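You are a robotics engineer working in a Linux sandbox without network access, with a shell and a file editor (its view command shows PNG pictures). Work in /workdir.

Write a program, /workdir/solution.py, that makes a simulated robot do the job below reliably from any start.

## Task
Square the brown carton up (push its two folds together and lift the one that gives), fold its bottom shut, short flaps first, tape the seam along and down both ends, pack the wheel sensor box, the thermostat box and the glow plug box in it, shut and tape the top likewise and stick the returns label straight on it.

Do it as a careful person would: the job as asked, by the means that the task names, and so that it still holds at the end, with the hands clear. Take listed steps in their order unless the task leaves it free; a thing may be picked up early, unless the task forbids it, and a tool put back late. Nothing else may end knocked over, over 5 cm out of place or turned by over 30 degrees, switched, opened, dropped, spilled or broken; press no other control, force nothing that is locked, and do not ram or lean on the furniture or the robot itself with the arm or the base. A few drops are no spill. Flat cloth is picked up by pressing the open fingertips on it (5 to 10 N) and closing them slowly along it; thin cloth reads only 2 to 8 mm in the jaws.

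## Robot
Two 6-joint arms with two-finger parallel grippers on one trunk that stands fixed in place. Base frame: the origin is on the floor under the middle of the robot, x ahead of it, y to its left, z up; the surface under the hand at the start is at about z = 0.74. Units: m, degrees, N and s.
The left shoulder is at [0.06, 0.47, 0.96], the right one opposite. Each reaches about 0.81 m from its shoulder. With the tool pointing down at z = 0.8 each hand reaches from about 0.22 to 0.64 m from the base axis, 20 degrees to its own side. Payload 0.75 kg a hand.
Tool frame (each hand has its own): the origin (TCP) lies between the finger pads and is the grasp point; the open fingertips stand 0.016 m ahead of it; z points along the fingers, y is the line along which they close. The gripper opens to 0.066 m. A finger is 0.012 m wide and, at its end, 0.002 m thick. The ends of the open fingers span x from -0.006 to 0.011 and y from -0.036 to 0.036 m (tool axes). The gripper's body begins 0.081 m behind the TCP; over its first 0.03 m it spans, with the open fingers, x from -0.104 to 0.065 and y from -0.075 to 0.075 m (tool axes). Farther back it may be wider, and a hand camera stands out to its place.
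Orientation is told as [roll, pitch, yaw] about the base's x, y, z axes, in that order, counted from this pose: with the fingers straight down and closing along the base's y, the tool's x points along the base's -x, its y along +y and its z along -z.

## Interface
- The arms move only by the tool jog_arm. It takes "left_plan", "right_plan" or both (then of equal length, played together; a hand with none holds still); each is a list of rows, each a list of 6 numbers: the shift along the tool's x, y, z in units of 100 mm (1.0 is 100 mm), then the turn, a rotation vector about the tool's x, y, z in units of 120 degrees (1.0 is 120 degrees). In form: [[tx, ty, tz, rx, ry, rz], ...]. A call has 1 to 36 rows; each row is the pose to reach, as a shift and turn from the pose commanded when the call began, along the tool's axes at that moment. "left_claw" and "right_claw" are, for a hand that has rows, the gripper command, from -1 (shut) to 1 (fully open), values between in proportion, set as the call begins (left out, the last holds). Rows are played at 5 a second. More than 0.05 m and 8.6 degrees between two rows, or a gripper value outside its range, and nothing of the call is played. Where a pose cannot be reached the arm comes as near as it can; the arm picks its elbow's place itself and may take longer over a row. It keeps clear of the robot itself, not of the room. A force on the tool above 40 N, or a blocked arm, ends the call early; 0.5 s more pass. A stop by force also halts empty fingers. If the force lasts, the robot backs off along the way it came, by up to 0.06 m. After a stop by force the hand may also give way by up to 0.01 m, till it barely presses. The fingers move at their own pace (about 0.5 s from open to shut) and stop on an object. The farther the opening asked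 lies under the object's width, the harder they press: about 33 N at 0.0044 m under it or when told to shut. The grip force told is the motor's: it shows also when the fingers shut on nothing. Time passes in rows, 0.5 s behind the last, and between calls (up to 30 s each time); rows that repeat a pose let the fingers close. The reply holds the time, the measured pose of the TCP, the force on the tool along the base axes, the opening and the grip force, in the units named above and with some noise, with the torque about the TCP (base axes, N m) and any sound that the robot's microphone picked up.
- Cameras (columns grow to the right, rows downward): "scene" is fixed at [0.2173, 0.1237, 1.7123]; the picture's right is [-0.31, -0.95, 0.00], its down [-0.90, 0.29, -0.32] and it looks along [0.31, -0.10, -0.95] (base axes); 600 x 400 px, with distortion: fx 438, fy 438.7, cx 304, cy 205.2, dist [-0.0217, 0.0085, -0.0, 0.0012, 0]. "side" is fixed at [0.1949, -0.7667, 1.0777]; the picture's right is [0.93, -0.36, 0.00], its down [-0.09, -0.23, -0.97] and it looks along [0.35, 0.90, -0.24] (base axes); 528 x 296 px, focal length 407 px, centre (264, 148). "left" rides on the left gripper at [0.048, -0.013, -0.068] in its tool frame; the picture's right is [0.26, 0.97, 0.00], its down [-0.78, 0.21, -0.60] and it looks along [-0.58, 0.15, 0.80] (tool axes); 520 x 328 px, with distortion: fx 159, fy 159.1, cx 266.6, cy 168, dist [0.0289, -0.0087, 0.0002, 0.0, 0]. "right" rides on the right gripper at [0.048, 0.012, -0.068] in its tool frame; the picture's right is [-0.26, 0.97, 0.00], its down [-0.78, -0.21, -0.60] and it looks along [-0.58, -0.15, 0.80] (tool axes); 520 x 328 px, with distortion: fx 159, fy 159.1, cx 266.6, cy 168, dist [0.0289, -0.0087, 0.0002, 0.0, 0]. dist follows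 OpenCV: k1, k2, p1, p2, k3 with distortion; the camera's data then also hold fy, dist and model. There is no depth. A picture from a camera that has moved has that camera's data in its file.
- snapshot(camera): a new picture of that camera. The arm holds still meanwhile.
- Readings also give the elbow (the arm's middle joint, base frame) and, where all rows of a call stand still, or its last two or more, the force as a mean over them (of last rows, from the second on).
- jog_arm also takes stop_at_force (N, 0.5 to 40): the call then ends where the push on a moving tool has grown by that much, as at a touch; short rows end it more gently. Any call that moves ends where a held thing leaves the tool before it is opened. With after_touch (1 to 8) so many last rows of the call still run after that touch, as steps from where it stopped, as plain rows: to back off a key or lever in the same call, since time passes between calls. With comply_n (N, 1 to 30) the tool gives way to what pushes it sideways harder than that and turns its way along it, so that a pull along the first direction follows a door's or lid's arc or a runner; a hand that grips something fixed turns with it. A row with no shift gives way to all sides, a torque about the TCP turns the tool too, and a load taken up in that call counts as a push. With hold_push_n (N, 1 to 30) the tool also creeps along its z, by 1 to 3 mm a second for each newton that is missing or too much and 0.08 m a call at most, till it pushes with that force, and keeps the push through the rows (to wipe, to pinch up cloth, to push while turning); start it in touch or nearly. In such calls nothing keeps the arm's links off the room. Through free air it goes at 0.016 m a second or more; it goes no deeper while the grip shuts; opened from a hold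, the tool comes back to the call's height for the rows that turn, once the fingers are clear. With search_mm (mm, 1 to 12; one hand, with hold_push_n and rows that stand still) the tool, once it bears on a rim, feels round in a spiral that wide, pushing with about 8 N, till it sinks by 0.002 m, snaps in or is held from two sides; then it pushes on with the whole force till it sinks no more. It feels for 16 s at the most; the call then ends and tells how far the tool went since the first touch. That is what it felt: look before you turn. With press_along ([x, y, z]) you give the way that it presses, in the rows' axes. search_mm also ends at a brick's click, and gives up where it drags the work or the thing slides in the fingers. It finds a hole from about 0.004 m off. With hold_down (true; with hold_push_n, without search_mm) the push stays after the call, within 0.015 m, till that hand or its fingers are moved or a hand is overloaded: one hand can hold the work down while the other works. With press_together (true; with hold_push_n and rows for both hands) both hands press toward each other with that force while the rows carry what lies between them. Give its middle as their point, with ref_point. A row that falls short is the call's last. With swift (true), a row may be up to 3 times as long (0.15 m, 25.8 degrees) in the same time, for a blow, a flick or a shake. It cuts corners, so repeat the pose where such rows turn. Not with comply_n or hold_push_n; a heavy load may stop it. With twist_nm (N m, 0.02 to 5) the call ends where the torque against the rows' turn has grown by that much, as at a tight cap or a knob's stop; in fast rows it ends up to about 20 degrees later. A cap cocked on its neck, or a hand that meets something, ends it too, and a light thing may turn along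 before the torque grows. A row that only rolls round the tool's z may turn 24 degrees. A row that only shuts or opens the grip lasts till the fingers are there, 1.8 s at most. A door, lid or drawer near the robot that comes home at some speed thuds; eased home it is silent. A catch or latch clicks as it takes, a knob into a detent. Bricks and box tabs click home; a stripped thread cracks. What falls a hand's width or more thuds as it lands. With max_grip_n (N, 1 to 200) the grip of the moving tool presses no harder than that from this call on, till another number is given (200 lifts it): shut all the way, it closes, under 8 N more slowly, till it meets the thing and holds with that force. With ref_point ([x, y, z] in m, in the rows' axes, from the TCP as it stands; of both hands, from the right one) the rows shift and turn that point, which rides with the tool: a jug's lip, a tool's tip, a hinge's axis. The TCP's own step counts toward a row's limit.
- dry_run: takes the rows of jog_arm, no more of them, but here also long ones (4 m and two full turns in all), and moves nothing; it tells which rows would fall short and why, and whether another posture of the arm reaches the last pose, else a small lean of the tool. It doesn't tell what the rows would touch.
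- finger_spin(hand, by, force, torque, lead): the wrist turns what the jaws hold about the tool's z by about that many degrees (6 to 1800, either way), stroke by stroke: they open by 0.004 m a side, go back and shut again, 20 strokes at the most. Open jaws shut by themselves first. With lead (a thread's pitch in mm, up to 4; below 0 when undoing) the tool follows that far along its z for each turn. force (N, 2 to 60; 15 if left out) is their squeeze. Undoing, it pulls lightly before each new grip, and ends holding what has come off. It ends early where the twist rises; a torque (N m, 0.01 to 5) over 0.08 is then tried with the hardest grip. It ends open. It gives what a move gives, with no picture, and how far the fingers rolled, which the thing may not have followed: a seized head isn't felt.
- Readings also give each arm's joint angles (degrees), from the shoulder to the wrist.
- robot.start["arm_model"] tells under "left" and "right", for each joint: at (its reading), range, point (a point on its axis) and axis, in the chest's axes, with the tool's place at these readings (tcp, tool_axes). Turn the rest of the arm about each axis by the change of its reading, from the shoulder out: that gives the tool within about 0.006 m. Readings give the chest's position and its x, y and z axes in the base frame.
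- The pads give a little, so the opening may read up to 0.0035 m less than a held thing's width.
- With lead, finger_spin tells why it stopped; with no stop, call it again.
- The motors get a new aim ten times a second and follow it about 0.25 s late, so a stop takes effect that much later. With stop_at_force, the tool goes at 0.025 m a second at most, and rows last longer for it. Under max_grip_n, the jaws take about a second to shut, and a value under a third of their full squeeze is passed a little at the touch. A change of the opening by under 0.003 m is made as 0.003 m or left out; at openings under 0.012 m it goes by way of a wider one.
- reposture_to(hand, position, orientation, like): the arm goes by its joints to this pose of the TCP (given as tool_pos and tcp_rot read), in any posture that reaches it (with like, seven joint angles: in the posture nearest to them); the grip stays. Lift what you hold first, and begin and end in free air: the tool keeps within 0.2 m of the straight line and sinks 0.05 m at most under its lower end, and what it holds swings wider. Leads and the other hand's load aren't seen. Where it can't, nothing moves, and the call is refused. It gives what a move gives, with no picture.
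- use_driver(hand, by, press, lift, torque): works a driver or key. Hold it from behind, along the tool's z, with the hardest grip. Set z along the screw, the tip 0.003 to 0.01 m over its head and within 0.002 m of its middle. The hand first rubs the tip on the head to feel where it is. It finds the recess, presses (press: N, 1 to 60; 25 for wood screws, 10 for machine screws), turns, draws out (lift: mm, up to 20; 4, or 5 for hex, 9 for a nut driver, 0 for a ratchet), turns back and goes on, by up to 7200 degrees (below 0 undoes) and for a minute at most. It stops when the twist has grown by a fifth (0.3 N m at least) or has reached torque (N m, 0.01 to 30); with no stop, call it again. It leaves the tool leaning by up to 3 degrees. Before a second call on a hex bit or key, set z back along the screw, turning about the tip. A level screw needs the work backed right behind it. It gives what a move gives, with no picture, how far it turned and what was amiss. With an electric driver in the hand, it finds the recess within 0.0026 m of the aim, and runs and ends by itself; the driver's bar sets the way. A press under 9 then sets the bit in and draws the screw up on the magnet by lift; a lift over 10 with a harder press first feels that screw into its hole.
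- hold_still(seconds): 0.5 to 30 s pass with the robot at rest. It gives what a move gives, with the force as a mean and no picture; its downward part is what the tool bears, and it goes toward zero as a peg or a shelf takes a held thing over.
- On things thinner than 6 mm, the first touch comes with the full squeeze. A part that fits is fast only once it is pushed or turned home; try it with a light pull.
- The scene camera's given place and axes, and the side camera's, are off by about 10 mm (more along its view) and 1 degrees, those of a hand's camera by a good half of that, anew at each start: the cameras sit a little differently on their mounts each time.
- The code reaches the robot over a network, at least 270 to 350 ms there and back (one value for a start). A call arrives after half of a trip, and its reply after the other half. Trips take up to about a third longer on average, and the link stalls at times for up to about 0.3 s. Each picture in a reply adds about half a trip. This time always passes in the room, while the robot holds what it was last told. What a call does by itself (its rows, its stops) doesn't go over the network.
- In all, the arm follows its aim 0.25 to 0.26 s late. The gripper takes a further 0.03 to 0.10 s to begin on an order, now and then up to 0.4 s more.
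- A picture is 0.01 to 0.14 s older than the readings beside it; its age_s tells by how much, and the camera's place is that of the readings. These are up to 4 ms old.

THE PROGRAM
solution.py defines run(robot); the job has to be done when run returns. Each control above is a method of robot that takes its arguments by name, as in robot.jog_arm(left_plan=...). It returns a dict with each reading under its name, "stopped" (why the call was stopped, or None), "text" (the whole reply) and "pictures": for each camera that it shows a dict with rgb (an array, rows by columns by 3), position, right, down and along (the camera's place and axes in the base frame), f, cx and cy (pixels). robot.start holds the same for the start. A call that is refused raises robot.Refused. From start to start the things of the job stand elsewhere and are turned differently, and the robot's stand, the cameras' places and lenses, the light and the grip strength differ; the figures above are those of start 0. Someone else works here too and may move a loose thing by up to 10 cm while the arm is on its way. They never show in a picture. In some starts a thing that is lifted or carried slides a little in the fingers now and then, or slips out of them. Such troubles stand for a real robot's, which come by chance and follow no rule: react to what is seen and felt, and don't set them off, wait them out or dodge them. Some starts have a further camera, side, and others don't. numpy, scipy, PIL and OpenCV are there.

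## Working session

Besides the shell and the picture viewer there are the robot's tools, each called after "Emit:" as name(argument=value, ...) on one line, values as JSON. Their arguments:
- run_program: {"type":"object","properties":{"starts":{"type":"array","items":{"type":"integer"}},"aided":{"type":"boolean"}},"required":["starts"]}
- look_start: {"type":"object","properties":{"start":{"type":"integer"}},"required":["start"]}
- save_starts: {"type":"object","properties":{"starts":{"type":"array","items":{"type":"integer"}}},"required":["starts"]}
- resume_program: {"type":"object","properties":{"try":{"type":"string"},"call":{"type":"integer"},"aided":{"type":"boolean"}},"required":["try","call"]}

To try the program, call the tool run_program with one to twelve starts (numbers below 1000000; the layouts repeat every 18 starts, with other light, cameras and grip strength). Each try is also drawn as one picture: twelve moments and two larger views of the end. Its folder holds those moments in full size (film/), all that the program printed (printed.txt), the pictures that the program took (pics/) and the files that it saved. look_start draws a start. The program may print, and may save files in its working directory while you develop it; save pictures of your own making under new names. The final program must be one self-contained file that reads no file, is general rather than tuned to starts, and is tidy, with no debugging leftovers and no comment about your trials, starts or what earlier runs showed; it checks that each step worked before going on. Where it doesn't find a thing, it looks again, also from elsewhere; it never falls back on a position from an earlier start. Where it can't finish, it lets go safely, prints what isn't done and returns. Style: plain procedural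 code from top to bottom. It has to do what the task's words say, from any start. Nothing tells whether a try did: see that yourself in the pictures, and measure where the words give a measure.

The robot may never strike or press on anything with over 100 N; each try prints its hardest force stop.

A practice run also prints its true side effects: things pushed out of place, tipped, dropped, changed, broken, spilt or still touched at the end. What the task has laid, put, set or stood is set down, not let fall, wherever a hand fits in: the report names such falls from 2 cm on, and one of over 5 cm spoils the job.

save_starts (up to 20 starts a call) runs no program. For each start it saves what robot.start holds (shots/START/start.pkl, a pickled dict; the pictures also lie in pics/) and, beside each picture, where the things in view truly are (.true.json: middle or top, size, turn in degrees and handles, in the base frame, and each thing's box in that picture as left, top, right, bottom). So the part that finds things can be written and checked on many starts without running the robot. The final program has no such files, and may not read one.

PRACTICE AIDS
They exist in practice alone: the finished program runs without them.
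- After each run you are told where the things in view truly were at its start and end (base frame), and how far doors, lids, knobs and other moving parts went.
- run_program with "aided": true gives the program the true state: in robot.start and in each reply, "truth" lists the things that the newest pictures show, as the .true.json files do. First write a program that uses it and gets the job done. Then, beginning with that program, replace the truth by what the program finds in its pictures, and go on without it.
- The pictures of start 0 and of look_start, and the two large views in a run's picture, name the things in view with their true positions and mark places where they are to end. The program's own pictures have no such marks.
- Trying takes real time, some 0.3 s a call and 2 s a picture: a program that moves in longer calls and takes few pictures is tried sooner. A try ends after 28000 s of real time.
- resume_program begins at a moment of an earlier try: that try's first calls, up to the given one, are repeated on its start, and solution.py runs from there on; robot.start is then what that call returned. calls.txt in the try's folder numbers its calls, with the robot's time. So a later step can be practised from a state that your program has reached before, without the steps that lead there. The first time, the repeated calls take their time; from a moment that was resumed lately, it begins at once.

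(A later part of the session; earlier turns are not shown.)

```bash
cd /workdir && cat src/5_carton.py src/4_find.py
```

```text
# ---------------------------------------------------------------- squaring and turning the carton

# Where the carton stands (x, y, yaw) while it is folded, taped, packed and labelled.
WORK = (0.435, -0.05, 37)


def level_frame(state):
    """The carton's middle, and level axes with y along its seam."""
    return state[:3].copy(), spin(Z, state[YAW])


def upper_flaps():
    return FLAPS[round(cos(things["carton"].state[PITCH]))]


def sheared(state, angle):
    """The state of the lying carton once its short walls have swung to an angle."""
    other = state.copy()
    other[:3] += spin(Z, state[YAW])[:, 1] * WIDE / 2 * (cos(state[SHEAR]) - cos(angle))
    other[SHEAR] = angle
    return on_bench("carton", other)


def pin_pose(state, inward, height):
    """The left fingertips, flat, at the edge of the lying carton's lowest flap."""
    middle, axes = level_frame(sheared(state, 90))
    spot = vec(-LONG_HINGE - FLAP + inward, -0.035, BENCH + height - middle[2])
    return compose((middle, axes), tip_at(spot, pointing(-27, 43, -90), y=0.002))


def lifting_way(state, first, last, gap=0.0):
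    """The right fingers' way as they push the right fold toward the left one and lift it."""
    middle, axes = level_frame(sheared(state, 90))
    way = []
    for angle in np.linspace(first, last, 1 + int(abs(last - first) / 4)):
        lean = np.interp(angle, (0, 20, 60, 90), (3, 15, 50, 55))
        fold = spin(X, -angle) @ vec(np.interp(angle, (60, 90), (0, 0.035)), -0.167, -0.004)
        press = vec(0, np.interp(angle, (2, 15), (0.003, 0.015)), np.interp(angle, (2, 30), (0.01, 0.003)))
        spot = vec(-0.07, -0.123, -WIDE / 2) + fold + spin(X, -max(angle, 90 - lean)) @ (press - Z * gap)
        way.append(compose((middle, axes), tip_at(spot, pointing(90, 90 - lean), x=-0.006)))
    return way


def squaring_ways(state):
    beside = lifting_way(state, state[SHEAR], state[SHEAR], 0.016)
    return {"left": [pin_pose(state, -0.016, 0.04), pin_pose(state, -0.015, -0.003)],
            "right": [shifted(beside[0], Z * 0.06)] + beside + lifting_way(state, state[SHEAR], 133)[::5]}


def room_to_square(state):
    """How much room there is for the hands and for the flat carton itself."""
    middle, axes = level_frame(state)
    spots = middle + np.array(list(product(np.linspace(-0.137, 0.137, 9), np.linspace(-0.205, 0.205, 13), [0.01]))) @ axes.T
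    return min(*[room(hand, way, 0, ("carton", *BOXES)) for hand, way in squaring_ways(state).items()],
               *[distance(spots, block).min() - 0.012 for name in ("gun", "feeder", "leaflet") for block in blocks(name)])


def dragging_way(hand, start, end, axes):
    """Fingertips press on a spot and drag it to another. They aim beyond both, as the arm gives, more so at long reach."""
    sink = Z * min(0.003 + 0.04 * norm((start - shoulder(hand))[:2])**2, 0.012)
    beyond = end + (end - start) * 0.01 / max(norm(end - start), 0.008)
    spots = [start + Z * 0.05, start - sink, beyond - sink, end - sink / 3, end + Z * 0.05]
    return [tip_at(spot, axes, x=0.006) for spot in spots]


def slide_flat():
    """Drag the flat carton to where there is room to square it."""
    state = things["carton"].state
    goals = [np.r_[x, y, state[2:YAW], yaw, state[SHEAR:]]
             for x, yaw, y in product((0.48, 0.47, 0.46), (0, -5, 3, -10, 6), np.arange(-0.03, 0.06, 0.02))]
    goal = max(goals, key=lambda goal: min(room_to_square(goal), 0.003))

    def plan():
        spots = {hand: [middle + axes @ vec(-0.02, 0.11 * SIDE[hand], 0.003) for middle, axes in map(level_frame, (state, goal))]
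                 for hand in SIDE}
        return {hand: dragging_way(hand, *spots[hand], pointing(-30 * SIDE[hand], 70)) for hand in SIDE}

    for _ in range(4):
        near = (abs(state - goal)[[0, 1, YAW]] < (0.012, 0.025, 4)).all()
        if state[SHEAR] > 10 or near and room_to_square(state) > -0.003:
            return
        move(approach("carton", plan, 0.02, BOXES), step=0.008, free=True)
        state[:] = goal
        look("carton")
    raise Trouble("there is no room to square the carton")


def pin_lower_layer(state):
    """Feel for the bench, then set the left fingertips on the strip of the lowest flap that sticks out."""
    def height():
        position, axes = actual("left")
        return (position + axes @ vec(0, 0.002, 0.016))[2] - BENCH

    move({"left": pin_pose(state, -0.015, 0.01)}, step=0.01, free=True)
    move({"left": pin_pose(state, -0.015, -0.007)}, step=0.005)
    bench = height()
    move({"left": pin_pose(state, -0.016, bench + 0.009)}, free=True)
    move({"left": pin_pose(state, -0.01, bench + 0.0065)}, free=True)
    inward = 0.015 * (state[SHEAR] > 20)
    move({"left": [pin_pose(state, inward + x, bench + z) for x, z in ((0.004, 0.0065), (0.01, 0), (0.007, -0.012))]}, step=0.003)


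def square_up():
    """Push the right fold in against the pinned lower layer, lift it, and hold it past upright till it stays square."""
    state = things["carton"].state
    seek("carton", [sheared(state, angle) for angle in ((2,) if state[SHEAR] < 10 else (2, 45, 65, 85))])
    slide_flat()
    ways = approach("carton", lambda: squaring_ways(state), 0, BOXES)
    start, farthest = state.copy(), 134.5 if state[SHEAR] < 75 else 138
    pin_lower_layer(start)
    try:
        move({"right": ways["right"][:2]}, step=0.01, free=True)
        state[:] = sheared(start, 90)
        move({"right": lifting_way(start, start[SHEAR], farthest)}, step=0.015)
        call("hold_still", seconds=20)
        move({"right": lifting_way(start, farthest, 70)}, free=True)
    finally:
        back = -level_frame(start)[1][:, 0]
        move({"left": [meant("left", back * x + Z * z) for x, z in ((0.005, 0.014), (0.022, 0.02), (0.035, 0.07))]},
             step=0.008, free=True)
    call("hold_still", seconds=3)
    look("carton", SIDE, [sheared(start, angle) for angle in (2, 70, 90)])
    if not 86 - job.failures < state[SHEAR] < 98:
        raise Trouble("the carton did not stay square")


def carton_way(x, y, pitch, yaw):
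    """Poses that lift the carton just off the bench, turn it and set it down at a place."""
    start = things["carton"].state
    way, changing = [pose_of(start)], [0, 1, PITCH, YAW]
    for share in np.linspace(0, 1, 10):
        state = start.copy()
        state[changing] += ((x, y, pitch, yaw) - start[changing]) * np.clip(share * vec(1.2, 1.5, 1, 1.5) - [0.2, 0, 0, 0], 0, 1)
        way.append(shifted(pose_of(on_bench("carton", state)), Z * 0.014))
    return way + [shifted(way[-1], -Z * 0.015)]


def flap_hold(hand, dip, roll):
    """In the carton's axes, the pose that has the tip of an open short flap between the jaws."""
    state = things["carton"].state
    end = 1 if state[FLAPS[-1][0]] > 45 else -1
    flap = carton_blocks(state)[FLAPS[end][hand == "right"] - SHEAR - 1]
    return flap.middle + Z * end * (FLAP / 2 - 0.013), spin(Y, -state[PITCH]) @ pointing(0, dip, roll)


def carrying_ways(x, y, pitch, yaw):
    """The hands' ways to the open short flaps, with the carton to a place, and away from it."""
    def carrying_way(hand, roll, dip):
        way = [compose(pose, flap_hold(hand, dip, roll)) for pose in carton_way(x, y, pitch, yaw)]
        back = pointing(state[YAW], dip + 20)[:, 2] * -0.055
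        away = shifted(way[-1], back) if pitch % 180 else (way[-1][0] + Z * 0.045, pointing(yaw, 68, roll))
        return [shifted(way[0], back), *way, away]

    state = things["carton"].state
    dips = (22, 18, 25, 14) if pitch != state[PITCH] else (35, 45, 55) if pitch % 180 else (68, 80, 55)
    return {hand: roomiest(hand, [carrying_way(hand, *lean) for lean in product((0, 180), dips)], 0.04) for hand in SIDE}


def carry(x, y, pitch, yaw):
    """Take the carton by its open short flaps and set it down at a place."""
    state = things["carton"].state
    ways = approach("carton", partial(carrying_ways, x, y, pitch, yaw), 0.04)
    move({hand: way[:2] for hand, way in ways.items()}, step=0.01)
    try:
        grip(SIDE, 15, 0.0005, 0.008)
        move({hand: way[2:-2] for hand, way in ways.items()}, step=0.014)
        move({hand: way[-2] for hand, way in ways.items()}, step=0.005)
        state[:] = on_bench("carton", [x, y, 0, 0, pitch, yaw, *state[SHEAR:]])
    finally:
        set_jaws(SIDE, 0.03)
    move({hand: way[-1] for hand, way in ways.items()}, step=0.01, free=True)
    look("carton", SIDE)


def stand_up(pitch):
    """Bring the carton from lying, with open flaps toward the robot, to standing at the working place."""
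    state = things["carton"].state
    if state[PITCH] != pitch:
        if min(room(hand, way, 0.04) for hand, way in carrying_ways(0.41, 0, pitch, 0).items()) < 0.003:
            carry(0.49, 0.04, state[PITCH], 0)
        carry(0.41, 0, pitch, 0)
    to_work()


def shove(x, y, yaw):
    """Slide the standing carton to a place, two opposite corners of it between the open jaws."""
    state = things["carton"].state
    dips = (50, 65, 35) if state[upper_flaps()].min() > 45 else (33,)

    def shoving_way(hand, diagonal, dip):
        out = vec(diagonal, 1, 0) * SIDE[hand]
        at = tip_at(out * vec(FLANK - 0.022, END - 0.022, 0) + Z * 0.03, pointing(heading(-out), dip), -0.006)
        near = [shifted(at, out * 0.02 + Z * 0.04), shifted(at, out * 0.015)]
        start, end = level_frame(state), (vec(x, y, state[2]), spin(Z, yaw))
        return [*[compose(start, pose) for pose in near], *[compose(blend(start, end, k / 4), at) for k in range(5)],
                *[compose(end, pose) for pose in near[::-1]]]

    def plan():
        options = [{hand: roomiest(hand, [shoving_way(hand, diagonal, dip) for dip in dips], 0.066) for hand in SIDE}
                   for diagonal in (1, -1)]
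        return max(options, key=lambda ways: min(0, *[room(hand, way, 0.066) for hand, way in ways.items()]))

    move(approach("carton", plan, 0.066), step=0.008, turn=3, free=True)
    state[[0, 1, YAW]] = x, y, yaw
    look("carton", SIDE)


def to_work():
    state = things["carton"].state
    for _ in range(3):
        if norm(state[:2] - WORK[:2]) < 0.02 and abs(state[YAW] - WORK[2]) < 6:
            return
        if state[upper_flaps()].max() < 20:
            carry(*WORK[:2], state[PITCH], WORK[2])
        else:
            shove(*WORK)
    raise Trouble("the carton does not get to the working place")


def lay_down():
    """Take the carton, its bottom up, between the fingertips of both hands and lay it with its open top toward the robot."""
    state = things["carton"].state

    def squeeze(hand, depth):
        axes = pointing(-90 * SIDE[hand], 8 * (hand == "right"))
        spot = tip_at(vec(-0.042, SIDE[hand] * (WALL - depth), 0.012), axes)
        return compose((np.zeros(3), spin(Y, -180)), spot)

    def plan():
        way = carton_way(0.48, 0.03, 270, 0)
        return {hand: [compose(way[0], squeeze(hand, -0.025))] + [compose(pose, squeeze(hand, 0.0055)) for pose in way]
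                + [compose(way[-1], squeeze(hand, -0.025))] for hand in SIDE}

    shove(0.43, 0, 15)
    ways = approach("carton", plan, 0.045)
    move({hand: way[:2] for hand, way in ways.items()}, step=0.005)
    move({hand: way[2:-2] for hand, way in ways.items()}, step=0.012)
    move({hand: way[-2:] for hand, way in ways.items()}, step=0.006, free=True)
    state[:] = on_bench("carton", [0.48, 0.03, 0, 0, 270, 0, *state[SHEAR:]])
    look("carton")
# ---------------------------------------------------------------- finding the things

SURE = 0.55
# Where and how each thing is first looked for: a state, and how far in x, y and yaw it may be from that.
AREAS = {"carton": (on_bench("carton", [0.48, 0, 0, 0, 90, 0, 2] + [0] * 8), (0.2, 0.25, 45)),
         "gun": (on_bench("gun", [0.5, -0.45, 0, 180, 0, 90]), (0.3, 0.3, 70)),
         "label": (vec(0.45, -0.35, BENCH + 0.075, 0, 0, 0), (0.27, 0.27, 60)),
         "leaflet": (vec(0.75, 0, BENCH, 0, 0, 0), (0.22, 0.3, 35)),
         **{name: (on_bench(name, [0.5, 0.2, 0, 0, 0, 0]), (0.33, 0.5, 90)) for name in BOXES}}
# Viewpoints (x, y, z, azimuth, dip, roll) of the left hand; those of the right are their mirror images.
VIEWPOINTS = [(0.4, 0.4, 1.0, 0, 80, 0), (0.51, 0.31, 0.92, -120, 60, 0), (0.51, 0.16, 0.91, -120, 60, 0),
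              (0.34, 0.04, 0.91, 0, 60, 0), (0.37, 0.03, 0.92, 0, 60, 90), (0.32, 0.06, 0.89, 0, 40, 180),
              (0.33, 0.14, 0.89, 30, 40, 180), (0.47, 0.34, 0.9, -90, 40, 180), (0.51, 0.27, 0.93, -120, 60, 180)]


def scan_flaps(views, flaps):
    """Give some flaps the angles at which their outlines suit the views best."""
    state, angles, scores = things["carton"].state, np.arange(-26, 112, 4), []
    expected = state[flaps]
    for angle in angles:
        state[flaps] = angle
        merit = sum(np.bincount(m.part, m.belief - 0.45, 12) for m in [match(view, "carton", 3) for view in views])
        scores.append(merit[np.subtract(flaps, SHEAR + 1)] - abs(angle - expected) / 15)
    state[flaps] = angles[np.argmax(scores, axis=0)]


def polish(views, name):
    """Settle a thing's state on the edges near it, and tell how well it then agrees with the views."""
    state = things[name].state
    creases = 2 * (state[SHEAR:] < [180] + [80] * 8) * (state[SHEAR] > 10) if name == "carton" else []
    fit(views, [name], [(state, [0.01, 0.01, 0, 0, 0, 5, *creases])], (8, 5, 3, 2))
    return agreement(views, name)


def locate(views, name, guesses, reach, sure=SURE):
    """Give a thing the best state within reach of some guesses, if that is sure."""
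    state, found = things[name].state, [(sure, things[name].state.copy())]
    for guess in guesses:
        state[:] = guess
        for start in [guess] + search(views[0], name, reach):
            state[:] = start
            found.append((polish(views, name), state.copy()))
    score, state[:] = max(found, key=lambda pair: pair[0])
    return score > sure


def usual_reach(name):
    return 0.11, 0.11, 90 if name in BOXES else 30


def look(name, hands=(), guesses=None):
    """Find a thing anew, near where it is expected, and give the views that it was found in."""
    views = [snapshot(camera) for camera in ("scene", *hands)]
    guesses = guesses or [things[name].state.copy()]
    for view in sorted(views, key=lambda view: view.camera == "scene" and in_view(view, name) < 0.5):
        if locate([view] + [other for other in views if other is not view], name, guesses, usual_reach(name)):
            keep_track(views)
            return views
    raise Trouble(f"the {name} is not seen where it should be")


def keep_track(views):
    """Follow the things that wait on the bench, as they may have been moved."""
    for name in ("gun", "label", *BOXES):
        if not things[name].holder and name not in job.placed:
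            showing = [view for view in views if in_view(view, name) > 0.7][:1]
            if showing and agreement(showing, name) < SURE:
                locate(showing, name, [things[name].state.copy()], usual_reach(name), 0.65)
            if name == "label":
                place_feeder()


def in_view(view, name):
    """The share of a thing's outline that is in a picture and not behind an arm."""
    free = sample(view.free, outline(view, name).pixels)
    return free.sum() / max(len(free), 1)


def view_from(hand, viewpoint):
    """A list of the hand's view from a viewpoint; empty where there is no room."""
    x, y, z, azimuth, dip, roll = viewpoint
    way = [(vec(x, y * SIDE[hand], z), pointing(azimuth * SIDE[hand], dip, roll * SIDE[hand]))]
    if room(hand, way, 0.066, ()) < 0.01:
        return []
    begin_way(hand, way, 0.066, ())
    return [snapshot(hand)]


def hunt(name, guesses, reach):
    """Look for a thing with the arms out of the way, and then with the hands' cameras."""
    for hand in SIDE:
        rest(hand)
    found = locate([snapshot("scene")], name, guesses, reach)
    for hand in sorted(SIDE, key=lambda hand: -SIDE[hand] * guesses[0][1]):
        for viewpoint in (0.36, 0.4, 1.05, 0, 75, 0), (0.3, 0.28, 1.12, -50, 60, 0):
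            if not found:
                views = view_from(hand, viewpoint)
                found = views and locate(views, name, guesses, reach)
        rest(hand)
    if not found:
        raise Trouble(f"the {name} is not found")


def seek(name, guesses=None):
    """Find a thing anew while both hands are free."""
    guesses = guesses or [things[name].state.copy()]
    try:
        look(name, guesses=guesses)
    except Trouble:
        hunt(name, guesses, (0.25, 0.35, 90) if name in BOXES else (0.18, 0.18, 50))


def approach(name, plan, jaws, touching=()):
    """Bring hands to the ways that a plan gives for a thing, and follow the thing if it moved meanwhile."""
    for _ in range(4):
        before, was = plan(), place(name)
        for hand, way in before.items():
            begin_way(hand, way, jaws, (name, *touching))
        look(name, before)
        ways = plan()
        if all(alike(ways[hand][0], way[0]) for hand, way in before.items()):
            return ways
        if alike(was, place(name), 0.25):
            return before
    raise Trouble(f"the {name} does not stay in its place")


def survey():
    """Find all things, and find the errors of the cameras and joints from many views of them."""
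    things.clear()
    for hand in SIDE:
        rest(hand)
    views = [snapshot("scene")]
    for name, (guess, reach) in AREAS.items():
        things[name] = thing(SHAPES[name], *guess)
        if not locate(views, name, [guess], reach):
            hunt(name, [guess], reach)
    for hand in SIDE:
        views += [view for viewpoint in VIEWPOINTS for view in view_from(hand, viewpoint)]
        rest(hand)
    errors = [(arm[hand].fix, [0.4, 0.4, 0.4, 3, 3, 3, 6, 6, 6, 0.5, 0.5, 0.5]) for hand in SIDE]
    places = [(found.state, [0.03, 0.03, 0, 0, 0, 3]) for found in things.values()]
    fit(views, list(things), errors + places + [(scene_fix, [12, 12, 20, 1, 1, 1])], (30, 30, 20, 20, 12, 8, 4, 3, 2, 2))
    if min(agreement(views, name) for name in things) < SURE:
        raise Trouble("the cameras do not agree on where the things are")
    place_feeder()


def place_feeder():
    position, axes = place("label")
    things["feeder"] = thing(feeder_blocks, *position + axes @ vec(0.026, 0, -0.038), 0, 0, heading(axes[:, 0]))


def look_in_hand(name, cameras=()):
    """See how a held thing sits between the fingers, in which it may have slid."""
    state, before, found = things[name].state, things[name].state.copy(), []
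    views = [snapshot(things[name].holder, 2), *map(snapshot, cameras)]
    for slide, tilt in product((0, -0.015, 0.015), (0, -10, 10)):
        set_pose(state, compose((X * slide, spin(Y, tilt)), pose_of(before)))
        fit(views, [name], [(state, [0.01, 0.0005, 0.015, 0.5, 5, 0.5])], (16, 12, 8, 4, 3))
        found.append((agreement(views, name), state.copy()))
    score, state[:] = max(found, key=lambda pair: pair[0])
    if score < 0.25:
        state[:] = before
        raise Trouble(f"the {name} is not seen in the hand")
```

```bash
cd /workdir; cat dev/r.py; ls runs | tail -40
```

```text
"""run harness: logs to log.txt, saves snapshots and checkpoints, compares estimates with the truth"""
exec(open('/workdir/dev/h.py').read())
import builtins
D.trace=();D.cams=('left','right');D.names=['carton'];D.log=None;D.save=True;D.step=0;D.tag=0
def print(*a,**k):
    if D.mock: return builtins.print(*a,**k)
    if D.log is None: D.log=open('log.txt','w')
    builtins.print(f'[{D.n}]',*a,file=D.log,flush=True)
    if str(a[0]).startswith(('Trouble','Not done','The ')): builtins.print(f'[{D.n}]',*[str(x)[:130] for x in a])
def note(r):
    for t in r.get('truth') or []: D.truth[t['name']]=t
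    if 'truth' in r: D.seen=[t['name'] for t in r['truth']]
def stack(tb=None): return '>'.join(f'{f.name}:{f.lineno}' for f in (traceback.extract_tb(tb) if tb else traceback.extract_stack()) if '/src/' in f.filename and f.name not in('call','follow','move','attempt','work_through','run','snapshot','begin_way'))
class Proxy:
    def __getattr__(s,name):
        if name in('start','Refused'): return getattr(D.robot,name)
        def f(**k):
            r=getattr(D.robot,name)(**k);D.n+=1
            if D.mock: return r
            if name=='snapshot':
                note(r);D.last=r.get('truth') or []
                if D.save:
                    c=k['camera'];p=r['pictures'][c];cv2.imwrite(f's{D.n:03d}_{c}.png',p['rgb'][:,:,::-1]);link.now.update(r)
                    pickle.dump(dict(dump(),pic={k:v for k,v in p.items() if k!='rgb'},truth=r.get('truth')),open(f's{D.n:03d}_{c}.pkl','wb'))
            else:
                extra=[l[:330] for l in r['text'].split('\n') if not l.startswith(('time_s','left_','right_','chest','left joints','right joints','stops so far'))]
                pickle.dump((D.n,name,stack(),k,{a:b for a,b in r.items() if a not in('pictures','truth')}),open('calls.pkl','ab'))
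                print('  .',stack(),*[f"{h[0]}F={fmt(r[h+'_contact_force'],1)} o={r[h+'_opening']*1000:.1f}" for h in SIDE if h+'_plan' in k],*extra)
                if any(t in stack() for t in D.trace):
                    T=[];link.now.update(r)
                    for c in D.cams: s.snapshot(camera=c);T+=D.last
                    print('     true',*[error_of(n,T).split('|')[-1] for n in D.names],*[f'{h[0]}tip={fmt(actual(h)[0]+actual(h)[1][:,2]*.016)}' for h in SIDE])
            return r
        return f
def error_of(name,truth):
    s=things[name].state
    if name=='carton':
        t=true_state(truth,s);return fs(s)+' | true '+fs(t)
    T={t['name']:t for t in truth};p,R=place(name)
    t=T.get({'label':'returns label','gun':'red tape gun'}.get(name,name))
    if name=='gun': p=p+R@GUNC
    return f"{fmt(p)} {heading(R[:,0]):.0f}"+(f" | true-est {fmt(V(*t['centre'])-p)} yaw {wrap(t['yaw']-heading(R[:,0]),90):.0f} tilt {t['tilt']}" if t else '')
GUNC=V(.1402,.05,0)
_snapshot,_locate,_attempt,_lih,_scan,_best=snapshot,locate,attempt,look_in_hand,scan_flaps,best_posture
def snapshot(camera,*a):
    v=_snapshot(camera,*a);v.truth=getattr(D,'last',[]);return v
def locate(views,name,*a):
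    t=time.process_time();ok=_locate(views,name,*a)
    if ok or 'keep_track' not in stack(): print('look',name,''.join(v.camera[0] for v in views),f'{agreement(views,name):.2f}' if ok else 'FAIL',error_of(name,sum((v.truth for v in views),[])),f'{time.process_time()-t:.0f}s')
    return ok
def scan_flaps(views,flaps):
    _scan(views,flaps);print('scan',error_of('carton',sum((v.truth for v in views),[])))
def look_in_hand(name,*a):
    s=things[name].state.copy();_lih(name,*a);d=things[name].state-s;print('in hand',name,fmt(d[:3]),fmt(d[3:6],1),error_of(name,D.truth.values()).split('|')[-1])
_share,_inside=tape_share,look_inside
def tape_share(views,a,b,facing):
    r=_share(views,a,b,facing);D.shares=getattr(D,'shares',[])[-2:]+[r]
    if facing[2] and len(views)>1: print('tape',D.shares)
    return r
def look_inside(names):
    _inside(names)
    if not D.mock:
        m,a=level_frame(true_state(D.truth.values(),things['carton'].state))
        print('inside',*[fmt(in_carton(n).mean(0)[:2])+'/'+(fmt((D.truth[n]['centre']-m)@a-Z*in_carton(n).mean(0)) if n in D.truth else '') for n in names],fmt(middle_gap()) if len(names)>1 else '')
def best_posture(hand,poses,*a,**k):
    r=_best(hand,poses,*a,**k)
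    if r[1]<-.004 and sys._getframe(1).f_code.co_name=='begin_way': print('NO POSTURE',hand,r[1]);why(hand,poses)
    return r
def cp(name):
    if not D.mock: pickle.dump(dump(),open(f'cp_{name}.pkl','wb'));print(f'== cp {name} t={link.now["time_s"]:.0f}')
def attempt(title,action):
    titles=[t for t,_ in STEPS]
    if title in titles and D.step!=titles.index(title): D.step=titles.index(title);cp(D.step)
    def traced():
        try: action()
        except Trouble as e:
            print('raised at',stack(e.__traceback__))
            if not D.mock:
                T=[];cp(f't{D.n}')
                for c in ['scene',*SIDE]+['side']*('side' in D.robot.start.get('pictures',{})): link.robot.snapshot(camera=c);T+=D.last
                if 'carton' in things: print('state',error_of('carton',T))
            raise
    return _attempt(title,traced)
def begin(robot,run=None,name=None):
    D.robot=robot;link.robot=Proxy()
    if run: restore(pickle.load(open(glob.glob(f'/workdir/runs/{run}*/cp_{name}.pkl')[0],'rb')))
    else:
        link.now.update(robot.start);note(robot.start)
        for h in SIDE: settle(h)
def go(robot,run=None,first=0,last=None,tries=4):
    global TRIES
    TRIES=tries;begin(robot,run,first);D.step=first
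    work_through(STEPS[first:last])
    if last: cp(last)
def at(robot,f):
    """take up the state saved with a snapshot"""
    D.robot=robot;link.robot=Proxy();restore(pickle.load(open(glob.glob(f'/workdir/runs/{f}_*.pkl')[0],'rb')));D.truth={}
071_start0
072_start0
073_start0
074_start0
075_start0
076_start0
077_start21
077_start25
077_start26
077_start32
078_start24
078_start27
078_start29
078_start39
078_start43
078_start44
079_start29
080_start29
081_start29
082_start43
083_start44
084_start39
085_start27
086_start27
087_start27
088_start27
089_start24
089_start29
089_start32
089_start39
089_start43
089_start44
090_start100
090_start102
090_start111
090_start115
091_start100
091_start102
091_start111
091_start116
```

```bash
cd /workdir && ls runs/090_start102; cat runs/090_start102/printed.txt; grep -n "" runs/090_start102/calls.txt | sed -n '395,470p' | cut -c1-260; cat dev/cl.py; cat dev/stub.sh dev/build.sh dev/mk.sh dev/lg.sh
```

```text
calls.txt
film.png
printed.txt
solution.py
Trouble while shutting and taping the top: stopped in row 12 (right hand): the arm was blocked; the commanded pose is now the measured one.
Trouble while backing off: stopped in row 5 (right hand): the arm was blocked; the commanded pose is now the measured one.
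Trouble while backing off: stopped in row 5 (right hand): the arm was blocked; the commanded pose is now the measured one.
Trouble while shutting and taping the top: the right hand has no room or reach for its work.
Trouble while backing off: stopped in row 4 (right hand): the arm was blocked; the commanded pose is now the measured one.
Trouble while backing off: stopped in row 7 (right hand): the arm was blocked; the commanded pose is now the measured one.
Trouble while shutting and taping the top: the right hand has no room or reach for its work.
Trouble while backing off: stopped in row 6 (right hand): the arm was blocked; the commanded pose is now the measured one.
Trouble while backing off: stopped in row 6 (right hand): the arm was blocked; the commanded pose is now the measured one.
Trouble while shutting and taping the top: the right hand has no room or reach for its work.
Trouble while backing off: stopped in row 5 (right hand): the force on the tool passed its limit at 40 N (the readings are from after the stop); the commanded pose is now the measured one.
Trouble while backing off: stopped in row 5 (right hand): the force on the tool passed its limit at 40 N (the readings are from after the stop); the commanded pose is now the measured one.
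Trouble while putting the gun back: stopped in row 7 (right hand): the arm was blocked; the commanded pose is now the measured one.
Trouble while taking the hands clear: the right hand has no room or reach for its work.
Not done: shutting and taping the top, sticking the label on, taking the hands clear
395:395 1087.0 s jog_arm
396:396 1090.2 s jog_arm
397:397 1090.5 s snapshot
398:398 1091.0 s snapshot
399:399 1094.5 s snapshot
400:400 1095.0 s snapshot
401:401 1095.5 s snapshot
402:402 1100.9 s jog_arm
403:403 1104.0 s jog_arm
404:404 1107.0 s jog_arm
405:405 1107.3 s snapshot
406:406 1107.8 s snapshot
407:407 1108.3 s snapshot
408:408 1116.8 s jog_arm
409:409 1118.0 s jog_arm
410:410 1121.1 s jog_arm
411:411 1123.3 s jog_arm
412:412 1129.6 s jog_arm
413:413 1132.0 s jog_arm
414:414 1132.3 s snapshot
415:415 1132.8 s snapshot
416:416 1139.3 s jog_arm
417:417 1142.2 s jog_arm
418:418 1144.4 s jog_arm
419:419 1146.4 s jog_arm
420:420 1148.7 s jog_arm
421:421 1151.9 s jog_arm
422:422 1154.2 s jog_arm
423:423 1159.0 s jog_arm
424:424 1163.4 s jog_arm
425:425 1168.7 s jog_arm
426:426 1171.7 s jog_arm
427:427 1174.0 s jog_arm
428:428 1176.3 s jog_arm
429:429 1179.2 s jog_arm
430:430 1181.9 s jog_arm
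431:431 1184.7 s jog_arm
432:432 1187.4 s jog_arm
433:433 1189.7 s jog_arm
"""cl.py RUN from to: joint readings and tool positions per call"""
import sys,pickle,glob,numpy as np
f=open(glob.glob(f'/workdir/runs/{sys.argv[1]}*/calls.pkl')[0],'rb')
g=lambda v,k=1:'('+','.join(f'{x*k:.0f}' for x in v)+')'
while f.peek(1):
    n,name,st,k,r=pickle.load(f)
    if int(sys.argv[2])<=n<=int(sys.argv[3]):
        print(n,st[-25:],*[f"{h[0]} q={g(np.delete(r[h+'_joint angles'],2))} p={g(r[h+'_tool_pos'],1000)} F={g(r[h+'_contact_force'])} M={g(r[h+'_moment'],10)} o={r[h+'_opening']*1000:.0f}" for h in('left','right') if len(sys.argv)>4 or h+'_plan' in k or k.get('hand')==h])
#!/bin/bash
# stub.sh 'body of run'
printf "exec(open('/workdir/dev/r.py').read())\ndef run(robot):\n    global TRIES\n    %s\n" "$1" > /workdir/solution.py
#!/bin/bash
# concatenate src into solution.py
cd /workdir; python3 - <<'PY'
import glob
open('solution.py','w').write('\n\n\n'.join(open(f).read().strip('\n') for f in sorted(glob.glob('src/*.py')))+'\n')
PY
python3 -m py_compile solution.py && wc -l solution.py
#!/bin/bash
export OMP_NUM_THREADS=1; cd /workdir/dev
printf '%s\n' "$@" | xargs -P2 -I{} sh -c 'python3 mock.py {} > /tmp/mk_{} 2>&1'
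python3 - "$@" <<'PY'
import sys
G={}
for i in sys.argv[1:]:
    G.setdefault('\n'.join(l[:150] for l in open('/tmp/mk_'+i).read().splitlines()[1:] if not l.startswith(('pin','tape','Not done','calls')))[-1500:].replace('The carton is packed, taped and labelled.','OK'),[]).append(i)
for k,v in G.items(): print('--',*v,k)
PY
#!/bin/bash
# lg.sh RUN_startN FROM TO [all]: compact log between two calls
for f in /workdir/runs/$1*/log.txt; do echo "# $f" | sed 's/.workdir.runs.//'; awk -v a=${2:-0} -v b=${3:-9999} '{n=substr($1,2)+0; if(n>=a&&n<=b)print}' $f | grep -E "${4:-^\[[0-9]+\] [a-zA-Z=]|^\[[0-9]+\]    [0-9 ]|heard|stopped}" | grep -v "Not done\|rip$" | sed 's/ 0\/0\/0\/0//g; s/ [?0]\/[?0]\/[?0]\/[?0]//g; s/ [?90]*\/[?90]*\/[?90]*\/[?90]*\( \|$\)/\1/g; s/  */ /g; s/ | true (?,?,?) ? ? ? ?/ |/; s/ [0-9]s$//; s/look //; s/ box//' | cut -c1-190; done
```

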